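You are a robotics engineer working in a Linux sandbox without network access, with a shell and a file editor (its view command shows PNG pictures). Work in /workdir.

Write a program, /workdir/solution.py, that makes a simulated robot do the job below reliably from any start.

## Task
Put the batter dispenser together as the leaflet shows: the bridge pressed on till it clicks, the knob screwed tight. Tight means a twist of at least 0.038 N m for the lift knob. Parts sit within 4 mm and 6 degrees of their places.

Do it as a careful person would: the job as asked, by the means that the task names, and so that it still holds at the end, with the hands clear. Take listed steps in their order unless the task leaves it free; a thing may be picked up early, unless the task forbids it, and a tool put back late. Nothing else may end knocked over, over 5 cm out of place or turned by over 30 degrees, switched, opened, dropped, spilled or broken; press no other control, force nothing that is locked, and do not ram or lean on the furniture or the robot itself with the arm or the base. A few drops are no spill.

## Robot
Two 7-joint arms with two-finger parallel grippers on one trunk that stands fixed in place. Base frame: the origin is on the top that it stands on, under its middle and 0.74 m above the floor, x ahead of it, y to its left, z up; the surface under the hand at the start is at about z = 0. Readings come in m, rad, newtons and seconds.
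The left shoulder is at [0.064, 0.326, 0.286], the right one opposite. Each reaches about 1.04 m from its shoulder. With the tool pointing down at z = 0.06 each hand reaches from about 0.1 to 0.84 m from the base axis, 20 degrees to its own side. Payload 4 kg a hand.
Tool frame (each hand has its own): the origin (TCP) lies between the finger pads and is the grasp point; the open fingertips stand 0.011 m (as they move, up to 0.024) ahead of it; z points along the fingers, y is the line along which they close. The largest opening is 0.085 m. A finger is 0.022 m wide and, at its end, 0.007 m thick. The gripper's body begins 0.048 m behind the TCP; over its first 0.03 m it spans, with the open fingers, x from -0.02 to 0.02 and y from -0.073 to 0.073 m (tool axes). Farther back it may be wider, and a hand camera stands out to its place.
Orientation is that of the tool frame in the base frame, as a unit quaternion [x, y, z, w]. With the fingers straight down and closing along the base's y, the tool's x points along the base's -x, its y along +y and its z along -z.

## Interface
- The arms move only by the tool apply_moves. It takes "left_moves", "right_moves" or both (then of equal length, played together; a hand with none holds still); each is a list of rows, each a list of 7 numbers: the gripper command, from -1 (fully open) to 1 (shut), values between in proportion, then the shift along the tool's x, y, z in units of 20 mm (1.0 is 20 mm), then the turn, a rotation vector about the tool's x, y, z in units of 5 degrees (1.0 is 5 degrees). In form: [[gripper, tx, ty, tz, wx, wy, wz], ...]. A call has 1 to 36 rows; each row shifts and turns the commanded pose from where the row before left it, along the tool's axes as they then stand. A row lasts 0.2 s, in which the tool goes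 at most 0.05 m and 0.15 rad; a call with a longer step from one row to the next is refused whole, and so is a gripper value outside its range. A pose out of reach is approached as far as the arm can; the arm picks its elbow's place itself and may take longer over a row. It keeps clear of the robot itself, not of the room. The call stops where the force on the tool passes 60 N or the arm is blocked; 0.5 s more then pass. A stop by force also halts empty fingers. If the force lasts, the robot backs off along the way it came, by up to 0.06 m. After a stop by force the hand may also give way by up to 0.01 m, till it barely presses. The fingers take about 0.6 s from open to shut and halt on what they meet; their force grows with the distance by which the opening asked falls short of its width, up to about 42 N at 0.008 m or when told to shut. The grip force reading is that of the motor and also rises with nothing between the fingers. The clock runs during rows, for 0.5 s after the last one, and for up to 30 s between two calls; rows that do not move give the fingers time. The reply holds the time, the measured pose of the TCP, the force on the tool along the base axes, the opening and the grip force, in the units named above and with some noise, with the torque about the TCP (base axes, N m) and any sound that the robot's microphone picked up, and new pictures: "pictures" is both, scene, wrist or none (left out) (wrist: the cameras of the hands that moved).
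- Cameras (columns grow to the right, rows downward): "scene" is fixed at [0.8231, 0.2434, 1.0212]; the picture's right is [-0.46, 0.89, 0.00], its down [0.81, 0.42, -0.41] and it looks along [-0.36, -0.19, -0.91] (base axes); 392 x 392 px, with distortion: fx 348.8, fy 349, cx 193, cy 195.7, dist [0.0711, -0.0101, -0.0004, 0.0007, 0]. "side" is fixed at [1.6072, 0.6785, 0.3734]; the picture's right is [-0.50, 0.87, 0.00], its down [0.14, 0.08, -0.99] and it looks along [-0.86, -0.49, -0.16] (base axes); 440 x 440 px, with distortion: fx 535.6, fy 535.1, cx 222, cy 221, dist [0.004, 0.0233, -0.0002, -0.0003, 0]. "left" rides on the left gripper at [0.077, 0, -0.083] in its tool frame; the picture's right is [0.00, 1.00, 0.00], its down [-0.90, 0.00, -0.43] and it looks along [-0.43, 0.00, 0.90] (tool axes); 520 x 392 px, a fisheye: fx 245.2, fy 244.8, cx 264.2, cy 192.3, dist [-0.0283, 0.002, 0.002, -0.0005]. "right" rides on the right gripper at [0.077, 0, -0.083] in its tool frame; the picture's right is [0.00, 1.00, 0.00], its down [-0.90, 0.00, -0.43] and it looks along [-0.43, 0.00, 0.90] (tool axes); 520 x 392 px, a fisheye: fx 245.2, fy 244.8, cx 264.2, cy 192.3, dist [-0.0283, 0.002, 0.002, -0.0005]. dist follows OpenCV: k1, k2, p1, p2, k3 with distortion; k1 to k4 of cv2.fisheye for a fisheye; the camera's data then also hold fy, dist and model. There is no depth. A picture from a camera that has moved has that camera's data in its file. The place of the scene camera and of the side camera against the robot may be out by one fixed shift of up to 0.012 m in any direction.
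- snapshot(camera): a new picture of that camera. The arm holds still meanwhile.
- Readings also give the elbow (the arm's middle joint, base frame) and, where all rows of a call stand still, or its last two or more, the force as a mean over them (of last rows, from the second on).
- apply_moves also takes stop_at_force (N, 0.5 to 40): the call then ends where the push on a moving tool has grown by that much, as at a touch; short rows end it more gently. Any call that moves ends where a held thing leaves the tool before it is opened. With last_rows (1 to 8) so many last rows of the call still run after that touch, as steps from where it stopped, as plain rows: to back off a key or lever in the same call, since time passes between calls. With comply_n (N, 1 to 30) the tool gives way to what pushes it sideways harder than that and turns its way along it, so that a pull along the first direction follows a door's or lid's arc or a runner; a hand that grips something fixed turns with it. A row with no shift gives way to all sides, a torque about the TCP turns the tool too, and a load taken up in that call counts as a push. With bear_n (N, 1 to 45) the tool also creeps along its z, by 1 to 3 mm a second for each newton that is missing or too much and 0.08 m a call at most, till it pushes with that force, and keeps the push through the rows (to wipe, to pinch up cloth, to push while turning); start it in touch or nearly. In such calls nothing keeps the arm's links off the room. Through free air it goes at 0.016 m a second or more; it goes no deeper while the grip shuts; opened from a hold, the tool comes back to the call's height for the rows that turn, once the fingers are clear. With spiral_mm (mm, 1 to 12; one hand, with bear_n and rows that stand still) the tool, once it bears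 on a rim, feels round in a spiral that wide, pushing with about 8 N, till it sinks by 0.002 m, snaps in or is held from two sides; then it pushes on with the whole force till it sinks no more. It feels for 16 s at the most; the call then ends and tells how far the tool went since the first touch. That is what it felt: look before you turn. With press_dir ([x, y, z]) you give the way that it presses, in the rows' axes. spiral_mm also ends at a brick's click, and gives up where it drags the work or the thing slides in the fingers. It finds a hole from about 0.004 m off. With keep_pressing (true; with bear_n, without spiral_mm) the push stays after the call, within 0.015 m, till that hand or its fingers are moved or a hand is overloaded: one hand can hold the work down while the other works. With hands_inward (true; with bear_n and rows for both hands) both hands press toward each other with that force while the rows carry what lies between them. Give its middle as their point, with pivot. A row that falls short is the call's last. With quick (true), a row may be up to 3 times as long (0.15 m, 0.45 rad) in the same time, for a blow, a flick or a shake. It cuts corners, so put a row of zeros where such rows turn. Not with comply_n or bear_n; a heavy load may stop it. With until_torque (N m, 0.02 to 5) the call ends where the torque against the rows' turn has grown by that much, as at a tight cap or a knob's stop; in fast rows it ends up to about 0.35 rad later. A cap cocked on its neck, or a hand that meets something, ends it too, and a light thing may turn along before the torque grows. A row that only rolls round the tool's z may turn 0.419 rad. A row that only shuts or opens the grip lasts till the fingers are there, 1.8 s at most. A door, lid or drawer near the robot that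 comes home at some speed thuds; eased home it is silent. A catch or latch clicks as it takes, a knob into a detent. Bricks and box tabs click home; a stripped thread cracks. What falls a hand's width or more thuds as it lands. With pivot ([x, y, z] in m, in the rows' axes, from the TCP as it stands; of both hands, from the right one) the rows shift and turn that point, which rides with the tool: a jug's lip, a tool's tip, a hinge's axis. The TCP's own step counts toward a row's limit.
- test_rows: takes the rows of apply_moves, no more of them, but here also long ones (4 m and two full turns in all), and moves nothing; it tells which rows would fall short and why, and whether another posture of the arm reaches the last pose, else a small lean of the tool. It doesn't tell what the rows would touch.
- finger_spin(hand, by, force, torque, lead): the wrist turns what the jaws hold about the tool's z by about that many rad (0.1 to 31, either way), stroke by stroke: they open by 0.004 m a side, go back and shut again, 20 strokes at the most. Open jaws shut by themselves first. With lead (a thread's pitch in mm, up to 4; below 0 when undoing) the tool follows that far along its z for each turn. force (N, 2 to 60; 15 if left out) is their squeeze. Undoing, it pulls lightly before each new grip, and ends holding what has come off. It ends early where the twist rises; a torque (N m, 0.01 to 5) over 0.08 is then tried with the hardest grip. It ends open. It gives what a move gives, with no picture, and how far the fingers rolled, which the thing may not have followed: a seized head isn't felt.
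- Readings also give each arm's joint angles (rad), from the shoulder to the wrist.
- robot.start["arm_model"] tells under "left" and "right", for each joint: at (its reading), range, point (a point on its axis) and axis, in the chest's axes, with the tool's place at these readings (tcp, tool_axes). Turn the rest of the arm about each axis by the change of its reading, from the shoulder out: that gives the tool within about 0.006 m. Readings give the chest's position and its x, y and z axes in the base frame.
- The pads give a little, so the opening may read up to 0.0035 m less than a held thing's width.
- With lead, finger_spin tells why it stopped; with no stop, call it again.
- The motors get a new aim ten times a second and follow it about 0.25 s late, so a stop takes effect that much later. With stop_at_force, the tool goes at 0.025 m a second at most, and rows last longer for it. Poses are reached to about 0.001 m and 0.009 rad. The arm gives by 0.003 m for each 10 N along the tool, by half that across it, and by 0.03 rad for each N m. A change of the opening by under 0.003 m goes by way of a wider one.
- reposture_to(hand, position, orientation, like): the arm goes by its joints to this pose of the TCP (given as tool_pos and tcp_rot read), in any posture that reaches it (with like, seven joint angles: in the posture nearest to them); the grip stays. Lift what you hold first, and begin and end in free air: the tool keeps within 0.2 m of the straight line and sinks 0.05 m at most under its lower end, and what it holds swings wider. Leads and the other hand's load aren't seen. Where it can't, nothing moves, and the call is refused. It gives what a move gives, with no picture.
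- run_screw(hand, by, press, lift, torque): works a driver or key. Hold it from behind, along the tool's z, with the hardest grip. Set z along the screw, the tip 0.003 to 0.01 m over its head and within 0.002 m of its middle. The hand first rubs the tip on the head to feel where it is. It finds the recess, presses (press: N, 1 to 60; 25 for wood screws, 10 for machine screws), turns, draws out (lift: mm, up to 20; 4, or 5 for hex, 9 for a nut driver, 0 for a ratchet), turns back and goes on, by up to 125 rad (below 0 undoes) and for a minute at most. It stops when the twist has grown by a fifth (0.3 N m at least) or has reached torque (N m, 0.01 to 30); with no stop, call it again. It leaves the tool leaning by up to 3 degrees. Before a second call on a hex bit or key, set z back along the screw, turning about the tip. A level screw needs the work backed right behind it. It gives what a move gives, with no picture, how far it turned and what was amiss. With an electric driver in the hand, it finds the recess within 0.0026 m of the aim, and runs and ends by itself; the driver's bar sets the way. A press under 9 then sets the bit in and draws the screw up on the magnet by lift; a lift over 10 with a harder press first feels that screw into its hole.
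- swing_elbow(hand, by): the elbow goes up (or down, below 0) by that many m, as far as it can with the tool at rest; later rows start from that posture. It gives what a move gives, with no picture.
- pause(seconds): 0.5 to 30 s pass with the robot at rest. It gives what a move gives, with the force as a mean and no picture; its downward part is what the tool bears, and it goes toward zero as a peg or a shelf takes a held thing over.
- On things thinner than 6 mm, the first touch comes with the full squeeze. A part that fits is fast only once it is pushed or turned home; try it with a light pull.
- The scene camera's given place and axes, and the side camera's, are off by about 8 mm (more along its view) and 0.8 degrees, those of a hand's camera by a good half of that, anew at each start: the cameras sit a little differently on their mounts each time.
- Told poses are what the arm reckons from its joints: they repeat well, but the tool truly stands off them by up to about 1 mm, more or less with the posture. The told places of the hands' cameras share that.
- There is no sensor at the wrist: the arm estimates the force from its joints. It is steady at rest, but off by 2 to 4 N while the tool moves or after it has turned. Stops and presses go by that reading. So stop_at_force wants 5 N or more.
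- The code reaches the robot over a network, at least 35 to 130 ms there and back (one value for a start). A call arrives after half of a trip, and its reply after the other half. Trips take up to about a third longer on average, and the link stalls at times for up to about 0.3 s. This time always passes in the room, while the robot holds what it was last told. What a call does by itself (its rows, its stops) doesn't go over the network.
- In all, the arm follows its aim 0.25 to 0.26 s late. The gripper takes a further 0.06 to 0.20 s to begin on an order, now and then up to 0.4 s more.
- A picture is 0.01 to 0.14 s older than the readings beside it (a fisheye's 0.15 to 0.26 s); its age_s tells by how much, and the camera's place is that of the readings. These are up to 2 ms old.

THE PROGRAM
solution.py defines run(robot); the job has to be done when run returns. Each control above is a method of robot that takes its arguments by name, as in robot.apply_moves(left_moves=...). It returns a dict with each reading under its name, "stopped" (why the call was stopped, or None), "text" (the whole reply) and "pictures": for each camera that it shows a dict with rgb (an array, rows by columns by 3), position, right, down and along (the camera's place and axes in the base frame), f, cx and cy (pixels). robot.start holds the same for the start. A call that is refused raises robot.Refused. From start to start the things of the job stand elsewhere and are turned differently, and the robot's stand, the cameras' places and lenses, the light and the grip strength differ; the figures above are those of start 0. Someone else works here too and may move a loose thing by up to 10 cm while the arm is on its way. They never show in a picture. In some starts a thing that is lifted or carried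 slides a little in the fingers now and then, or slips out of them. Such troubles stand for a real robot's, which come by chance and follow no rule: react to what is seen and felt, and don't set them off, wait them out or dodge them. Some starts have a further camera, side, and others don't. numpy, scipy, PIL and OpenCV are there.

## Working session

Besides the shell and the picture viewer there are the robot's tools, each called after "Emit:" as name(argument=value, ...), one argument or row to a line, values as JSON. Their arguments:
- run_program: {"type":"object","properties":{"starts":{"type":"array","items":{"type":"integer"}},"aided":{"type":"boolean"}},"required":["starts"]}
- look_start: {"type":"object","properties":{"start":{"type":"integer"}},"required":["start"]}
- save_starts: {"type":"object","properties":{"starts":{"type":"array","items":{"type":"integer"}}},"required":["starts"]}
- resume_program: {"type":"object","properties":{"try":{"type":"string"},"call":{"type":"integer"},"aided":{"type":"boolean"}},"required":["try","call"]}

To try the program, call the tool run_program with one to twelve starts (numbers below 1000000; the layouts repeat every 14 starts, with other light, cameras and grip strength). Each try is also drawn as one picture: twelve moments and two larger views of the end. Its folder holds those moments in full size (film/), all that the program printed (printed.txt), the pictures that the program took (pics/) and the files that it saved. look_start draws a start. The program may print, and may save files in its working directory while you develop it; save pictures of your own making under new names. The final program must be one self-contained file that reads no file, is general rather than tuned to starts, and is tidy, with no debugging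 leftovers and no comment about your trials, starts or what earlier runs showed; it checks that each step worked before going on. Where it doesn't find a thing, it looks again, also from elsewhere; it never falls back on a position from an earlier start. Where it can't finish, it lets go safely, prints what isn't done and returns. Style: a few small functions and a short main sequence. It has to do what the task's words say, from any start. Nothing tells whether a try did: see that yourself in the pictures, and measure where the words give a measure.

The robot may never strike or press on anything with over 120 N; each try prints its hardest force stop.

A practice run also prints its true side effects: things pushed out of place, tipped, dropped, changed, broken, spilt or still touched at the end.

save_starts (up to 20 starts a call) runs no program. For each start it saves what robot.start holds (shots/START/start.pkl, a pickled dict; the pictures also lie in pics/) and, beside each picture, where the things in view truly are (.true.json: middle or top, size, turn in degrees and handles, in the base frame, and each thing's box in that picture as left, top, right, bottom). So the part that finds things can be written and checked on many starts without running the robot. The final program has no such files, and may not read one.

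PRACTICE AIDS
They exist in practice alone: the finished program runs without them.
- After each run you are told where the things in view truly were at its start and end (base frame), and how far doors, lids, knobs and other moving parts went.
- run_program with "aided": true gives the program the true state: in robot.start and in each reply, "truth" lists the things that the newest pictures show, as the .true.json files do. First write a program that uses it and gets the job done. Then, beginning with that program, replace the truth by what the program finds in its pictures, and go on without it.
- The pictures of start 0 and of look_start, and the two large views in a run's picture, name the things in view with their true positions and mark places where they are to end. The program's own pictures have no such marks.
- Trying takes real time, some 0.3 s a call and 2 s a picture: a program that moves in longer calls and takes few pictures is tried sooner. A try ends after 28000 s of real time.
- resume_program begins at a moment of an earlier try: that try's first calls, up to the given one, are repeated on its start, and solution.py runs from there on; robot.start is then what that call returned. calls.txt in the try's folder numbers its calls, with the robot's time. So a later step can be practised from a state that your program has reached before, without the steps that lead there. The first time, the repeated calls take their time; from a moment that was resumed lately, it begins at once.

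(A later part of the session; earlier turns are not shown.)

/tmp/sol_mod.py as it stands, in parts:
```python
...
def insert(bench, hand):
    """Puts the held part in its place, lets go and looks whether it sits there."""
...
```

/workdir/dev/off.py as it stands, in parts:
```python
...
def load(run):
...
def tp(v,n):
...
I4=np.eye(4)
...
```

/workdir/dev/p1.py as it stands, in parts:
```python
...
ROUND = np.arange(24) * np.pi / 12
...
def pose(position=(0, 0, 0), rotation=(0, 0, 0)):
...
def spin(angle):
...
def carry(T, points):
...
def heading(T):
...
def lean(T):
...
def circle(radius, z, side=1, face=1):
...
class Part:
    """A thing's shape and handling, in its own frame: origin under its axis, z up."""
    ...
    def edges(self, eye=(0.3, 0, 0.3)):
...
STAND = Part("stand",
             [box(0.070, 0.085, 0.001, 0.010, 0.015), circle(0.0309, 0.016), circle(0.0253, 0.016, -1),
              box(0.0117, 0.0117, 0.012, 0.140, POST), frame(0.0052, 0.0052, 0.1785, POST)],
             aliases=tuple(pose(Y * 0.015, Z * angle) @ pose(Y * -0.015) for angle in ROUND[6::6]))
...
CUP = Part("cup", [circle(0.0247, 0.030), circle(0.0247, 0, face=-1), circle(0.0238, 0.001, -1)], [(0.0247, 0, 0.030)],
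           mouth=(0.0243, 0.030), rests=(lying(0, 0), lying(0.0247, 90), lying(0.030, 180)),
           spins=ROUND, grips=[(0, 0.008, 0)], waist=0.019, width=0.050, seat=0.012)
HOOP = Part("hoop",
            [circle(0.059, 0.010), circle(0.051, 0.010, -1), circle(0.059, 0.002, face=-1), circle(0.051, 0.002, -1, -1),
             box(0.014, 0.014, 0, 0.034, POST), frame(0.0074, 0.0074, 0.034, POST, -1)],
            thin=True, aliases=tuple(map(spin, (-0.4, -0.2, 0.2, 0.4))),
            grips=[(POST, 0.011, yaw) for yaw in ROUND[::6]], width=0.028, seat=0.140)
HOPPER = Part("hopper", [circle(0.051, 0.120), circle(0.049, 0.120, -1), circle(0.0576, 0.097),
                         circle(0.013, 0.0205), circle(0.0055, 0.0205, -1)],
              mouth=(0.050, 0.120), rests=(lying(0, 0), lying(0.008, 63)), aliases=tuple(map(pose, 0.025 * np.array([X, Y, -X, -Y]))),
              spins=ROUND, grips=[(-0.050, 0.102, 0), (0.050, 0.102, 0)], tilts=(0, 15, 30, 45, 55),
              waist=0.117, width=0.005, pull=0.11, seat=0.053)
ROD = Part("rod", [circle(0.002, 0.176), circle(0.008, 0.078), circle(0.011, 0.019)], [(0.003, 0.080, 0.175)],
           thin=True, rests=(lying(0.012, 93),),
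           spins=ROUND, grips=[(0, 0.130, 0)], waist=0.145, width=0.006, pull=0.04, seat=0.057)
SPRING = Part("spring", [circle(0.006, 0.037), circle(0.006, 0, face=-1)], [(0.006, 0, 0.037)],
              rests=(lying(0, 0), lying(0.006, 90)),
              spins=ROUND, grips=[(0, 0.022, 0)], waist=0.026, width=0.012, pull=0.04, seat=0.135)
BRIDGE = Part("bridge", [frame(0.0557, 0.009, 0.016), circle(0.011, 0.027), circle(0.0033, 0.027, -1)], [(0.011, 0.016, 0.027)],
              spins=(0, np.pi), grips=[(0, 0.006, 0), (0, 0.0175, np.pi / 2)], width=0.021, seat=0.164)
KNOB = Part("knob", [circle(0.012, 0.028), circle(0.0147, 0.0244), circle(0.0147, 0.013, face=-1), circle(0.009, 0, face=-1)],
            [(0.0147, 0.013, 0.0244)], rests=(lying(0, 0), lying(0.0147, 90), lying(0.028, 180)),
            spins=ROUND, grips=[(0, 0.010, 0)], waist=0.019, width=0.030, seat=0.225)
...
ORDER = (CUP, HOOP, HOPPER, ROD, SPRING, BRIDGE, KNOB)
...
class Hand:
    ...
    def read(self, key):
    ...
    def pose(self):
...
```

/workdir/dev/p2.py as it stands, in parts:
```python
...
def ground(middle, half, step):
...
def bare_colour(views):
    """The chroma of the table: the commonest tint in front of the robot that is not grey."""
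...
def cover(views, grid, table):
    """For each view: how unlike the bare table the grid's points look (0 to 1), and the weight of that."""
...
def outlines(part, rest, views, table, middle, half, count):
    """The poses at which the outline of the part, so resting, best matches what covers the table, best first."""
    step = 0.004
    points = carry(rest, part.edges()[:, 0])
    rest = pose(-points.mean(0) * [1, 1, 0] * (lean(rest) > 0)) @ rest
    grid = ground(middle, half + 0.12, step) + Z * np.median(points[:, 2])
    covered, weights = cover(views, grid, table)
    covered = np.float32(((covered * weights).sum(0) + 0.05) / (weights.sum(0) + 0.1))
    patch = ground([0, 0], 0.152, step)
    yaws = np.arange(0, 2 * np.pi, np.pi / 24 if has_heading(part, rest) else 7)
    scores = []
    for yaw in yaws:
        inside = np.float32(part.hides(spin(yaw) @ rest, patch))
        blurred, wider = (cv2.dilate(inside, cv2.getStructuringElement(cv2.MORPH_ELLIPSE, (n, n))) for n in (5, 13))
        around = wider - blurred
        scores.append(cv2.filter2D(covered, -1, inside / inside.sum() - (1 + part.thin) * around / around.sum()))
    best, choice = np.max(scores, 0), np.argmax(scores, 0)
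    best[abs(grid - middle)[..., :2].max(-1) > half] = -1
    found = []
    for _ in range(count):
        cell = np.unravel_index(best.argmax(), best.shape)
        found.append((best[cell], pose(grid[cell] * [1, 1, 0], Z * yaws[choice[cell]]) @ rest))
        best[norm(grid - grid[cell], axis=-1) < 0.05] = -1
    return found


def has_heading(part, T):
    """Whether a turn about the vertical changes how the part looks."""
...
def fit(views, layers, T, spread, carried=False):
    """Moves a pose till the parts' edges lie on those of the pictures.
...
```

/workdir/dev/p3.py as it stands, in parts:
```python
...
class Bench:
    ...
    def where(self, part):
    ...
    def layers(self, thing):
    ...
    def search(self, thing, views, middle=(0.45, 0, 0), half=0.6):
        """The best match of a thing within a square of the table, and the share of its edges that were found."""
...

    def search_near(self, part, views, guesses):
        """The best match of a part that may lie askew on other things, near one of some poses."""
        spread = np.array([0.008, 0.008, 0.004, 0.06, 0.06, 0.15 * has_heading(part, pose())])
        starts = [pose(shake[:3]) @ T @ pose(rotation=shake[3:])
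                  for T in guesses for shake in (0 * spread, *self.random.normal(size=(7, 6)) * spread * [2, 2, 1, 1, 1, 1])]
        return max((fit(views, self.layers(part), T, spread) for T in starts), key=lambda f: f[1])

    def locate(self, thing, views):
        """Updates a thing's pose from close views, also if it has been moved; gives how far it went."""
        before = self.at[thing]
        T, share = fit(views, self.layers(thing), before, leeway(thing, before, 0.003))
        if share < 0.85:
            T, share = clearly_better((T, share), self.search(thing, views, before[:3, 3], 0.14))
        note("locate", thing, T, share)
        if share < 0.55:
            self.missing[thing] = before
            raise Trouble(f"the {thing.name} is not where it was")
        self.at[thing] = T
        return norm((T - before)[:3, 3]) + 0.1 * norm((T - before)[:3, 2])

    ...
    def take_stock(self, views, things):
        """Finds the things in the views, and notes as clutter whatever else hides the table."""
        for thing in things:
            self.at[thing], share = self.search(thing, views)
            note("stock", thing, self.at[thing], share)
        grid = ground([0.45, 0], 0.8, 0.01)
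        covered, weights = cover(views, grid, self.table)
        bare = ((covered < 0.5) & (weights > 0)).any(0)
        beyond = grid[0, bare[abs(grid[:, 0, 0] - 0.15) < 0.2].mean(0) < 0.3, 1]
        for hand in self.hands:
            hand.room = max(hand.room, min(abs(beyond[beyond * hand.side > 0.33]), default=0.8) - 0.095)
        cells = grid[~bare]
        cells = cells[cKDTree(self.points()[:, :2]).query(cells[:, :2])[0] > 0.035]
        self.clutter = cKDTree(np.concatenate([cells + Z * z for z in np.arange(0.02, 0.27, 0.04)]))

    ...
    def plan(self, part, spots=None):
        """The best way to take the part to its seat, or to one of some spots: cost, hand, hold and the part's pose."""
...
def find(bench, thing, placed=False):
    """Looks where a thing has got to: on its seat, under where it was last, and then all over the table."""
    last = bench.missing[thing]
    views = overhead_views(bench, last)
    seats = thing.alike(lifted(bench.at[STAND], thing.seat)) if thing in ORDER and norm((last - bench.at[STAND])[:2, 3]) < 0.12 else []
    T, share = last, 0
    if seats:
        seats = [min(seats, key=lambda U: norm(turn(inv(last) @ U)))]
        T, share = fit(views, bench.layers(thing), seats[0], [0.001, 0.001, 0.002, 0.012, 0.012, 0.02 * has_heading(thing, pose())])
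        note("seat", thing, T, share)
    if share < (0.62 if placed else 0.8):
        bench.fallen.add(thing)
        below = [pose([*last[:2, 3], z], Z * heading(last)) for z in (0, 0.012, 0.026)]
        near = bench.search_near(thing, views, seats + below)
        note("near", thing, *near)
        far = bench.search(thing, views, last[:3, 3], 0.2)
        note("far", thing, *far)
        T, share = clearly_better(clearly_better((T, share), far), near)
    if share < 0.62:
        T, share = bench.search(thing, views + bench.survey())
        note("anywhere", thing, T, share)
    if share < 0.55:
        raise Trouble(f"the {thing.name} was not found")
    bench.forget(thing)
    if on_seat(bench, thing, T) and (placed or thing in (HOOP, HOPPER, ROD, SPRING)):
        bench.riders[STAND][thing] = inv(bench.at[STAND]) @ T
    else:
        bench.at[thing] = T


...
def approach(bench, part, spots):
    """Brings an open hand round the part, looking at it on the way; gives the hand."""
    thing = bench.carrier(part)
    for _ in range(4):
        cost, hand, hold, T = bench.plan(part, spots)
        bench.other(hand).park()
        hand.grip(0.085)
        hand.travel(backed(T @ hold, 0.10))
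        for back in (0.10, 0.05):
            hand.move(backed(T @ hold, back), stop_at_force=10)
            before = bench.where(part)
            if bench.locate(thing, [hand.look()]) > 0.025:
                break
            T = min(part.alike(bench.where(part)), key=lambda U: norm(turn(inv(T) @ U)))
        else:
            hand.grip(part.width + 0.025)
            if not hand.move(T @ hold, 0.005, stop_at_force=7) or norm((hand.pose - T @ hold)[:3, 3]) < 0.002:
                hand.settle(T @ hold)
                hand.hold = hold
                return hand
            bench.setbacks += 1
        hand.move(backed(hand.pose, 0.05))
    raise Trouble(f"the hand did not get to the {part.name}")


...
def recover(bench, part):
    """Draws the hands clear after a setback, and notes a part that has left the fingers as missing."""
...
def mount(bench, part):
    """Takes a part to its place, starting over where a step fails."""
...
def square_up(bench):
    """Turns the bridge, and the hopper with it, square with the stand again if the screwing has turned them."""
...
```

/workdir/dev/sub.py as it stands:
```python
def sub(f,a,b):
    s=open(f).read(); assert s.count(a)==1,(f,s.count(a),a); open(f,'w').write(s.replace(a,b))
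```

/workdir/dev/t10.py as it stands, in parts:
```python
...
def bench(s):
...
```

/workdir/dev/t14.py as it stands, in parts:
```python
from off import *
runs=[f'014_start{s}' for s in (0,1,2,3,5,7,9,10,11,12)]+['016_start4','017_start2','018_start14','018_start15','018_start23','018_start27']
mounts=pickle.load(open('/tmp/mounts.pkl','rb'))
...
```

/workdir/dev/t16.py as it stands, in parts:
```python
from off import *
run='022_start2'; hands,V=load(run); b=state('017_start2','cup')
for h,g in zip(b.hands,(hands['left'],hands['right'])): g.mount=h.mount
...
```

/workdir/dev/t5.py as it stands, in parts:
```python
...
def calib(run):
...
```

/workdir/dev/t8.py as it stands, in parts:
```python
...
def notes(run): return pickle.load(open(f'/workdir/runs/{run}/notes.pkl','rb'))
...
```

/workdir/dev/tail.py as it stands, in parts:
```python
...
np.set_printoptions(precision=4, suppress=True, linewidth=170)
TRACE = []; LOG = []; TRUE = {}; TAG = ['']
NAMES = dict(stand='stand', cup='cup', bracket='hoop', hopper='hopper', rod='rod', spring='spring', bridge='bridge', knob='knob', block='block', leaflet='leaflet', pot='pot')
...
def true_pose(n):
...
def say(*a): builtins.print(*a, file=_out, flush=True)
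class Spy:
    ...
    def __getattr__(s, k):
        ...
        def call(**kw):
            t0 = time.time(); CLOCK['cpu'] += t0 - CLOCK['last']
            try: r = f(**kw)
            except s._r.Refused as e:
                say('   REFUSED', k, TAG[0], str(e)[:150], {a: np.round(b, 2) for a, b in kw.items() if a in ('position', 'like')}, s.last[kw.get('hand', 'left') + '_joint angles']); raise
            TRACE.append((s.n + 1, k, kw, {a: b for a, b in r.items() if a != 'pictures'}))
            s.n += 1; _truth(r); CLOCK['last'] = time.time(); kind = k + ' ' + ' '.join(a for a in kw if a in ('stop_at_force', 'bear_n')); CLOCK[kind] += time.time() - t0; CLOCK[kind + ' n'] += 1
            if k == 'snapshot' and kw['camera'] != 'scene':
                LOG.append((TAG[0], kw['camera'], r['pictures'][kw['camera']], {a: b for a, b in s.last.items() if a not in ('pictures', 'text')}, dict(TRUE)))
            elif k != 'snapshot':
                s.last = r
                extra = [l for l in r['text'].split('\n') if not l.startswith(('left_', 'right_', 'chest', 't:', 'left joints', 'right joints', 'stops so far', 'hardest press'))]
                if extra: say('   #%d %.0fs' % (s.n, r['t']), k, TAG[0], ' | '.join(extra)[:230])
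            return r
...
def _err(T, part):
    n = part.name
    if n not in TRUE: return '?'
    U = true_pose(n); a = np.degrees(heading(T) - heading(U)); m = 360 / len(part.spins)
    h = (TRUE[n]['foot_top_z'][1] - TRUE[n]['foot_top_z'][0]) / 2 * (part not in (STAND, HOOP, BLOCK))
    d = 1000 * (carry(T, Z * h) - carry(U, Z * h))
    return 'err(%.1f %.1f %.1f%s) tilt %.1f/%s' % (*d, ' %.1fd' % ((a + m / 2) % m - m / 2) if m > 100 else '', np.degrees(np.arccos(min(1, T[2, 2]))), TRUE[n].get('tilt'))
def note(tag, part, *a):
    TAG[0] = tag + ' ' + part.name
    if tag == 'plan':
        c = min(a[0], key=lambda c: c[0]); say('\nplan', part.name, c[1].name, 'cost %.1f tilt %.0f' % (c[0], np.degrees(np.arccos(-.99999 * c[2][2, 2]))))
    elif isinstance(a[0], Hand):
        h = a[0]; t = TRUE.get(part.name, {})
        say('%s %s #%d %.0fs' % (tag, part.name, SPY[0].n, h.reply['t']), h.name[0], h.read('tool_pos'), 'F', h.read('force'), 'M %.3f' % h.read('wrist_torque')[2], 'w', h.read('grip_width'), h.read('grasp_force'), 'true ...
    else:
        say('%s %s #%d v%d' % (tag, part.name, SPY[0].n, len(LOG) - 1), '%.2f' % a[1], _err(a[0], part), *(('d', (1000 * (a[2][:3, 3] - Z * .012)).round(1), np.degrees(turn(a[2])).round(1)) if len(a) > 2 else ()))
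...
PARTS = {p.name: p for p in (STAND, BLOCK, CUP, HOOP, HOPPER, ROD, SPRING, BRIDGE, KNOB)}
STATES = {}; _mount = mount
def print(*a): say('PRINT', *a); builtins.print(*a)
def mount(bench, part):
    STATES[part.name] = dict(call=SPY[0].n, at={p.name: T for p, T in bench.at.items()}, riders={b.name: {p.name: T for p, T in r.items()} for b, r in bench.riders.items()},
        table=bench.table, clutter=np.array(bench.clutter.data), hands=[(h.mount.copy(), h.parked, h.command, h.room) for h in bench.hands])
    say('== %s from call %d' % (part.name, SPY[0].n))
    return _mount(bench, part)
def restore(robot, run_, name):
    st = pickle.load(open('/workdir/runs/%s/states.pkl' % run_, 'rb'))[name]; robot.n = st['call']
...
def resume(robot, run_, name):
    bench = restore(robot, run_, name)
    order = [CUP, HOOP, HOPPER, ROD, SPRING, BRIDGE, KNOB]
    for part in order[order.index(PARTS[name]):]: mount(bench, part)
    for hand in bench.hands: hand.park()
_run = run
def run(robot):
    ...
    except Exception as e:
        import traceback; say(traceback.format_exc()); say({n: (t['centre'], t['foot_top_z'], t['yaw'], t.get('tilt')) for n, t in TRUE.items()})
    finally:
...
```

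View /tmp/m1.png

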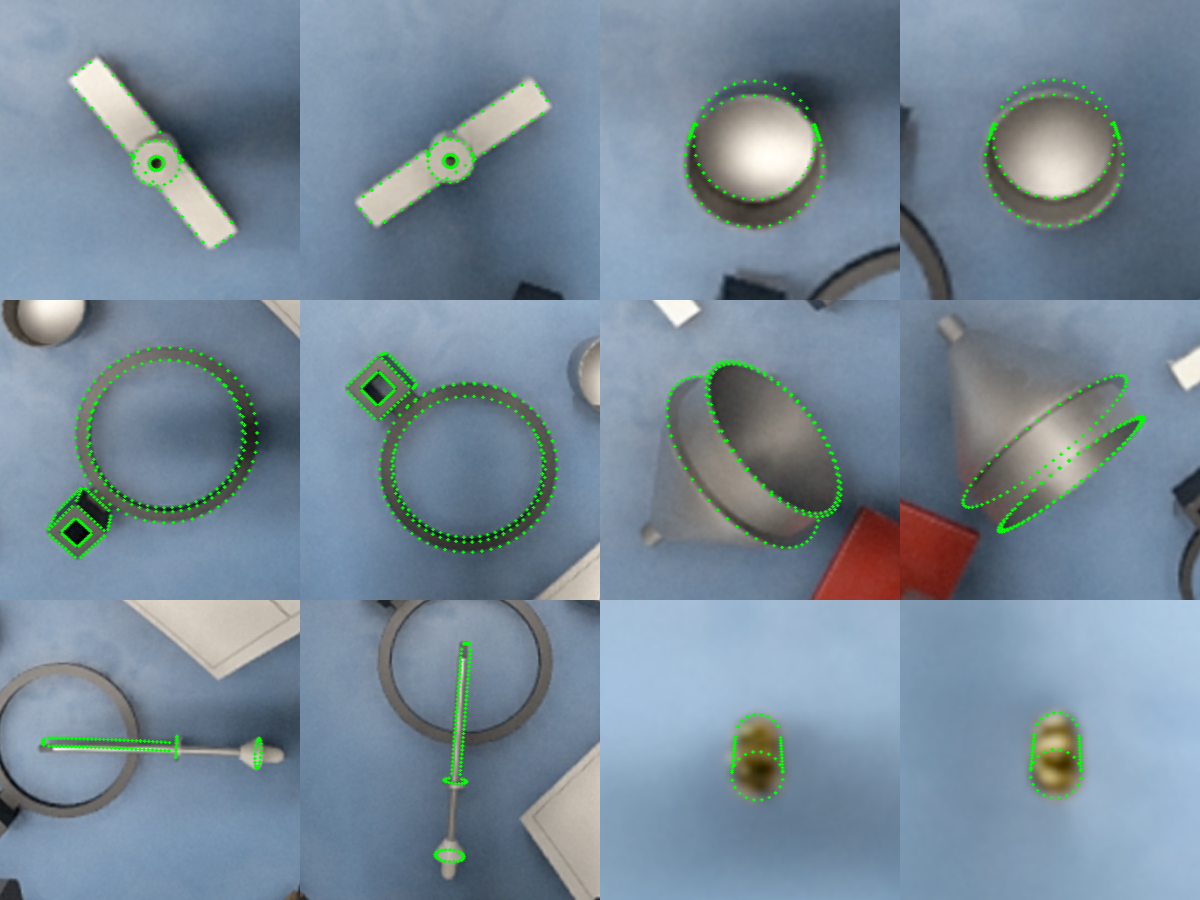

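```bash
cd /workdir/dev; cat > t17.py <<'E'
from off import *
runs=[f'014_start{s}' for s in (0,1,2,3,5,7,9,10,11,12)]+['016_start4','017_start2','018_start15','018_start23','018_start27']
res={}
for run in runs:
    hands,V=load(run); n=6 if run<'015' else 8; table=bare_colour(V[:n])
    for h,vs in ((hands['left'],V[n:n+4]),(hands['right'],V[n+4:n+8])):
        if all(v.hand is h for v in vs): fit(vs,[(STAND,I4)],tp(vs[0],'stand'),[0.004, 0.004, 0, 0, 0, 0.08, 0.004, 0.004]+[.008]*4)
    U=tp(V[n+7],'hoop'); pts=HOOP.edges()[:,0]; patch=ground([0,0],.152,.004); grid=ground((.45,0),.6,.004)+Z*.008
    c,w=cover(V[:n+8],grid,table); cov=np.float32(((c*w).sum(0)+.05)/(w.sum(0)+.1)); near=norm((grid-U[:3,3])[...,:2],axis=-1)
    for rad in (.0035,.0025):
      for io in ((5,13),(3,9),(3,7)):
        A=[];B=[]
        for yaw in ROUND:
            ins=np.float32(cKDTree(carry(spin(yaw),pts)[:,:2]).query(patch[...,:2],distance_upper_bound=.01)[0]<rad)
            d=lambda k:cv2.dilate(ins,cv2.getStructuringElement(cv2.MORPH_ELLIPSE,(k,k))); ar=d(io[1])-d(io[0])
            A.append(cv2.filter2D(cov,-1,ins/ins.sum())); B.append(cv2.filter2D(cov,-1,ar/ar.sum()))
        A=np.array(A);B=np.array(B)
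        for k in (1,2,3):
            best=(A-k*B).max(0); res.setdefault((rad,io,k),[]).append((best[near<.02].max(),best[near>.1].max()))
for k,r in res.items():
    r=np.array(r); m=r[:,0]-r[:,1]; print(k,'margin',np.sort(m)[:4].round(2),'true min %.2f'%r[:,0].min())
E
python t17.py
```

```text
(0.0035, (5, 13), 1) margin [-0.15 -0.01  0.01  0.01] true min 0.26
(0.0035, (5, 13), 2) margin [-0.06  0.05  0.05  0.07] true min 0.25
(0.0035, (5, 13), 3) margin [-0.05  0.03  0.04  0.08] true min 0.25
(0.0035, (3, 9), 1) margin [-0.05  0.08  0.09  0.09] true min 0.25
(0.0035, (3, 9), 2) margin [0.   0.1  0.1  0.14] true min 0.25
(0.0035, (3, 9), 3) margin [0.04 0.1  0.1  0.14] true min 0.24
(0.0035, (3, 7), 1) margin [-0.02  0.11  0.11  0.11] true min 0.25
(0.0035, (3, 7), 2) margin [0.04 0.13 0.13 0.18] true min 0.25
(0.0035, (3, 7), 3) margin [0.08 0.15 0.15 0.18] true min 0.24
(0.0025, (5, 13), 1) margin [-0.08  0.    0.01  0.03] true min 0.29
(0.0025, (5, 13), 2) margin [-0.07  0.    0.01  0.07] true min 0.29
(0.0025, (5, 13), 3) margin [-0.05 -0.02 -0.01  0.04] true min 0.29
(0.0025, (3, 9), 1) margin [-0.06  0.04  0.04  0.08] true min 0.29
(0.0025, (3, 9), 2) margin [-0.03  0.07  0.07  0.09] true min 0.28
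(0.0025, (3, 9), 3) margin [0.01 0.09 0.09 0.1 ] true min 0.26
(0.0025, (3, 7), 1) margin [-0.05  0.05  0.05  0.08] true min 0.28
(0.0025, (3, 7), 2) margin [-0.    0.08  0.08  0.11] true min 0.27
(0.0025, (3, 7), 3) margin [0.04 0.08 0.11 0.11] true min 0.22
```

```bash
cd /workdir/dev; python - <<'E'
from sub import sub
sub('p2.py','for n in (5, 13))','\n                          for n in ((3, 7) if part.thin else (5, 13)))')
sub('p2.py','(n, n))) \n','(n, n)))\n')
sub('p2.py','(1 + part.thin)','(3 if part.thin else 1)')
s=open('p3.py').read()
a=s.index('    def search_near('); b=s.index('    def locate(')
s=s[:a]+'''    def search_near(self, part, views, guesses):
        """The best match of a part that may lie askew on other things, near one of some poses."""
        shakes = self.random.normal(size=(8, 6)) * [0.016, 0.016, 0.004, 0.06, 0.06, 0.15] * (np.arange(8) > 0)[:, None]
        starts = [pose(shake[:3]) @ T @ pose(rotation=shake[3:]) for T in guesses for shake in shakes]
        return max((fit(views, self.layers(part), T, [0.008, 0.008, 0.004, 0.06, 0.06, 0.15 * has_heading(part, T)])
                    for T in starts), key=lambda f: f[1])

'''+s[b:]
open('p3.py','w').write(s)
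sub('p3.py','''        below = [pose([*last[:2, 3], z], Z * heading(last)) for z in (0, 0.012, 0.026)]
        near = bench.search_near(thing, views, seats + below)
        note("near", thing, *near)
        far = bench.search(thing, views, last[:3, 3], 0.2)
        note("far", thing, *far)
''','''        far = bench.search(thing, views, last[:3, 3], 0.2)
        note("far", thing, *far)
        below = [pose([*last[:2, 3], z], Z * heading(last)) for z in (0, 0.012, 0.026)]
        near = bench.search_near(thing, views, [far[0], *seats, *below])
        note("near", thing, *near)
''')
sub('p3.py','''            note("stock", thing, self.at[thing], share)
''','''            note("stock", thing, self.at[thing], share)
            if share < 0.65:
                self.missing[thing] = self.at[thing]
''')
sub('p3.py','''            before = bench.where(part)
''','')
sub('p3.py','cost, hand, hold, T = bench.plan(part, spots)','hand, hold, T = bench.plan(part, spots)[1:]')

f='tail.py'
sub(f,'''            TRACE.append(''','''            if k in ('apply_moves', 'reposture_to') and DROP:
                DROP[0] -= 1
                if DROP[0] == 0:
                    key = DROP[1] + '_moves'; DROP.clear(); s.n += 2
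                    s._r.apply_moves(**{key: [[-1, 0, 0, 0, 0, 0, 0]]}); r = s._r.apply_moves(**{key: [[1, 0, 0, 0, 0, 0, 0]]}); say('   INJECTED DROP', r[key[:-5] + 'tool_pos'])
            TRACE.append(''')
sub(f,"TRACE = []; ","TRACE = []; DROP = []; DROPS = {}; ")
sub(f,'''        h = a[0]; t = TRUE.get(part.name, {})
''','''        h = a[0]; t = TRUE.get(part.name, {})
        if tag == 'gripped' and DROPS.get(part.name): DROP[:] = [DROPS[part.name].pop(0), h.name]
''')
sub(f,'''    U = true_pose(n); a =''','''    if TRUE[n].get('tilt', 0) > 10:
        return 'ERR%s lean %.0f/%s' % ((1000 * (carry(T, Z * part.edges()[:, 0, 2].max() / 2) - TRUE[n]['centre'])).round(0), np.degrees(lean(T)), TRUE[n]['tilt'])
    U = true_pose(n); a =''')
sub(f,'''    order = [CUP, HOOP, HOPPER, ROD, SPRING, BRIDGE, KNOB]
    for part in order[order.index(PARTS[name]):]: mount(bench, part)
''','''    for part in ORDER[ORDER.index(PARTS[name]):]: mount(bench, part)
    square_up(bench)
''')
sub(f,'''    say('== %s from call %d' % (part.name, SPY[0].n))
''','''    say('== %s from call %d' % (part.name, SPY[0].n))
    if part.name == STOP: raise SystemError('dev stop')
''')
sub(f,"STATES = {}; ","STATES = {}; STOP = None; ")
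sub(f,"def print(*a): say('PRINT', *a); builtins.print(*a)","def print(*a): say('PRINT', *a); builtins.print(*a)\n_recover = recover\ndef recover(bench, part):\n    say('   truth', TRUE.get(part.name)); _recover(bench, part); say('   truth', TRUE.get(part.name))")
sub(f,"import traceback; say(traceback.format_exc());","import traceback; say(traceback.format_exc()[-1200:]);")
E
cat > build.sh <<'E'
cd /workdir/dev && cat p1.py p2.py p3.py tail.py > ../solution.py && echo "RESUME = ${1:-None}; ${2:-pass}" >> ../solution.py && python -B -c "import ast;ast.parse(open('../solution.py').read())"
E
python -m pyflakes --version; sh build.sh; python t16.py; python t4.py 2>&1 | cut -c1-250
```

```text
bridge far 0.93 d [ 0. -1. -1.] lean 0/0 | near 0.93 d [ 0. -1. -1.] lean 0/0 | survey 0.91 d [-0. -1. -0.] lean 0/0 0 0 1 s
cup far 0.92 d [ 2. -2.  0.] lean 0/0 | near 0.94 d [ 2. -2.  1.] lean 2/0 | survey 0.86 d [-1. -1.  0.] lean 0/0 0 0 2 s
hoop far 0.96 d [  1. -19.  -0.] lean 0/0 | near 0.95 d [  1. -19.  -0.] lean 0/0 | survey 0.81 d [ -1. -19.  -0.] lean 0/0 1 1 5 s
hopper far 0.87 d [ 0. -2.  0.] lean 63/63 | near 0.20 d [  1. -18.  40.] lean 5/63 | survey 0.83 d [-0. -1. -0.] lean 63/63 1 1 4 s
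rod far 0.68 d [-2. -4. -5.] lean 93/89 | near 0.40 d [17.  7. 67.] lean 13/89 | survey 0.70 d [-56. -52.  -5.] lean 93/89 0 1 1 s
spring far 0.86 d [-0. -1. -1.] lean 0/0 | near 0.90 d [-0. -1. -3.] lean 2/0 | survey 0.85 d [-1. -1. -1.] lean 0/0 0 0 1 s
 0 room 0.34 0.35 | cup l t0 0/0 | hoop l t0 0/0 | hopper l t45 6/6 | rod l t0 -0/0 | spring l t0 -0/0 | bridge r t0 -0/0 | knob l t0 14/0 | help l 25 30 | help r 34 15
 1 room 0.66 0.43 | cup r t0 0/0 | hoop r t0 0/0 | hopper l t0 1/0 | rod l t0 0/0 | spring l t0 0/0 | bridge r t0 38/0 | knob l t0 3/0 | help l 22 -120 | help r 23 120
 2 room 0.34 0.35 | cup r t0 0/0 | hoop l t0 0/0 | hopper r t30 3/3 | rod r t0 1/0 | spring l t15 1/1 | bridge r t0 0/0 | knob l t0 14/63 | help l 52 -150 | help r 26 150
 3 room 0.34 0.35 | cup r t15 1/1 | hoop r t0 -0/0 | hopper l t30 3/3 | rod r t0 0/0 | spring l t0 0/0 | bridge l t0 0/0 | knob l t0 1/3 | help l 21 0 | help r 21 -15
 5 room 0.65 0.44 | cup l t15 1/1 | hoop r t0 1/0 | hopper l t0 0/0 | rod l t0 0/0 | spring l t0 0/0 | bridge r t0 0/0 | knob l t0 5/0 | help l 23 -120 | help r 25 120
 7 room 0.65 0.43 | cup r t0 0/0 | hoop r t0 0/0 | hopper l t0 1/0 | rod l t0 0/0 | spring l t0 0/0 | bridge l t0 0/0 | knob l t0 1/0 | help l 24 -120 | help r 21 135
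 9 room 0.55 0.54 | cup l t0 0/2 | hoop r t15 1/1 | hopper l t0 0/0 | rod l t15 3/1 | spring l t15 1/1 | bridge l t0 0/0 | knob l t0 1222/0 | help l 22 -135 | help r 28 120
10 room 0.34 0.35 | cup l t15 1/1 | hoop l t0 0/0 | hopper l t45 7/6 | rod l t0 -0/0 | spring l t0 -0/0 | bridge r t0 0/0 | knob l t0 7/0 | help l 21 -105 | help r 27 -30
11 room 0.34 0.35 | cup r t0 0/0 | hoop l t0 0/0 | hopper r t45 6/6 | rod l t0 0/0 | spring l t0 0/0 | bridge l t0 0/0 | knob l t0 4/0 | help l 22 30 | help r 24 15
12 room 0.34 0.35 | cup r t0 0/0 | hoop l t15 1/1 | hopper r t0 1/0 | rod r t0 -0/0 | spring r t0 -0/0 | bridge r t0 0/0 | knob r t0 124/0 | help l 144 60 | help r 22 120
python3.13: No module named pyflakes
```

```bash
cd /workdir/dev; cat > t18.py <<'E'
from off import *
import t5
from t8 import notes
R2=Part('rod',ROD.lines,[(0.003,0.080,0.175),(0.003,0.038,0.075)])
for run in ('017_start2','018_start15','016_start4'):
    hands,V=t5.calib(run)
    for tag,name,i,a in notes(run):
        if name=='rod' and tag=='refine':
            T=tp(V[i],'rod'); vs=V[i-1:i+1]
            print(run,i,[ '%.2f'%fit(vs,[(p,I4)],T,[0.001, 0.001, 0.002, 0.012, 0.012])[1] for p in (ROD,R2)])
            break
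E
python t18.py; python - <<'E'
import sys; sys.path.insert(0,'/workdir/dev')
from sub import sub
sub('/workdir/dev/p1.py','circle(0.011, 0.019)], [(0.003, 0.080, 0.175)],','circle(0.011, 0.019)],\n           [(0.003, 0.038, 0.075), (0.003, 0.080, 0.175)],')
E
python t16.py | grep rod
```

```text
rod far 0.71 d [ 1. -2. -5.] lean 93/89 | near 0.49 d [24. 29. 81.] lean 13/89 | survey 0.86 d [-2. -2. -5.] lean 93/89 0 1 1 sTraceback (most recent call last):
  File "/workdir/dev/t18.py", line 6, in <module>
    hands,V=t5.calib(run)
            ~~~~~~~~^^^^^
  File "/workdir/dev/t5.py", line 5, in calib
    S,q=fit(vs,[(STAND,I4)],tp(vs[0],'stand'),leeway(STAND,.004)+[.004,.004]+[.008]*4); print(h.name,q,err(S,tp(vs[0],'stand')),(h.mount*1000).round(1))
                                              ~~~~~~^^^^^^^^^^^^
TypeError: leeway() missing 1 required positional argument: 'shift'
```

```bash
cd /workdir/dev; sed -i 's/leeway(STAND,.004)+/[.004,.004,0,0,0,.08]+/' t5.py; sed -i 's/^R2=.*/R2=Part("rod",ROD.lines,[(0.003,0.080,0.175)])/' t18.py; python t18.py; sh build.sh
```

```text
left 0.9167904903417533 (0.2 -0.3 0.0 -0.4d) [1.4 3.2 2.5 4.1 3.2 0.1]
right 0.9509881422924901 (1.7 -0.9 0.0 -0.4d) [ 1.2  3.7 -1.8 -5.6  4.1  1.8]
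017_start2 39 ['0.80', '0.80']
left 0.90854119425548 (0.7 1.2 0.0 0.4d) [-2.6  1.7  5.5 -8.9 -5.  -1.7]
right 0.9015748031496063 (0.7 1.3 0.0 0.5d) [0. 0. 0. 0. 0. 0.]
018_start15 43 ['0.76', '0.77']
left 0.9004457652303121 (0.3 1.5 0.0 -0.8d) [  0.9  -2.3   0.2 -15.1  -3.8  -2.8]
right 0.9231372549019607 (-0.4 1.1 0.0 -0.3d) [ 3.2 -5.1  7.1 -4.2  3.1  0.7]
016_start4 39 ['0.85', '0.90']
```

Emit:
run_program(
  starts=[27,23],
  aided=true,
)

```text
start 27: the program ran to its end; ended at 1149 s after 413 calls; force stops 0; side effects: bd knob is still touched; picture: runs/025_start27/film.png
truly, at the start (base frame, m): dispenser stand middle [0.474, 0.011, 0.089], turned 136.0 degrees; drip cup middle [0.297, 0.132, 0.015], turned -70.0 degrees; hoop bracket middle [0.693, 0.056, 0.017], turned 100.0 degrees; batter hopper middle [0.74, -0.109, 0.06], turned -27.0 degrees; valve rod middle [0.308, -0.03, 0.096], turned -173.0 degrees; valve spring middle [0.266, -0.035, 0.045], turned -173.0 degrees; guide bridge middle [0.552, -0.142, 0.014], turned -5.0 degrees; lift knob middle [0.225, -0.04, 0.04], turned -173.0 degrees; leaflet middle [0.514, -0.319, 0.133], turned 177.0 degrees; parts block middle [0.266, -0.035, 0.023], turned -173.0 degrees
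truly, at the end (base frame, m): dispenser stand middle [0.474, 0.011, 0.089], turned 136.0 degrees; drip cup middle [0.484, 0.021, 0.027], turned 22.0 degrees; hoop bracket middle [0.472, 0.009, 0.156], turned 136.0 degrees; batter hopper middle [0.507, -0.296, 0.754], turned -33.0 degrees; valve rod middle [0.494, -0.297, 0.784], turned 68.0 degrees; valve spring middle [0.491, -0.298, 0.792], turned 44.0 degrees; guide bridge middle [0.482, -0.298, 0.813], turned -6.0 degrees; lift knob middle [0.457, -0.3, 0.87], turned 106.0 degrees
Not done: the knob did not get tight. Not mounted: nothing.

start 23: the program ran to its end; ended at 1057 s after 421 calls; force stops 0; side effects: none; picture: runs/025_start23/film.png
truly, at the start (base frame, m): dispenser stand middle [0.172, -0.012, 0.089], turned -94.0 degrees; drip cup middle [0.126, -0.142, 0.015], turned -26.0 degrees; hoop bracket middle [0.024, 0.195, 0.017], turned -91.0 degrees; batter hopper middle [0.298, 0.218, 0.06], turned -15.0 degrees; valve rod middle [0.167, -0.337, 0.096], turned -70.0 degrees; valve spring middle [0.181, -0.377, 0.045], turned -70.0 degrees; guide bridge middle [0.294, -0.172, 0.014], turned 101.0 degrees; lift knob middle [0.195, -0.417, 0.04], turned -70.0 degrees; leaflet middle [0.482, -0.084, 0.133], turned -95.0 degrees
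truly, at the end (base frame, m): dispenser stand middle [0.172, -0.011, 0.089], turned -94.0 degrees; drip cup middle [0.157, -0.009, 0.027], turned -165.0 degrees; hoop bracket middle [0.175, -0.011, 0.156], turned -94.0 degrees; batter hopper middle [0.157, -0.01, 0.113], turned 139.0 degrees; valve rod middle [0.156, -0.01, 0.145], turned -38.0 degrees; valve spring middle [0.155, -0.01, 0.153], turned -31.0 degrees; guide bridge middle [0.156, -0.01, 0.177], turned -93.0 degrees; lift knob middle [0.155, -0.01, 0.239], turned -111.0 degrees
Trying again: the hopper slipped out.
```

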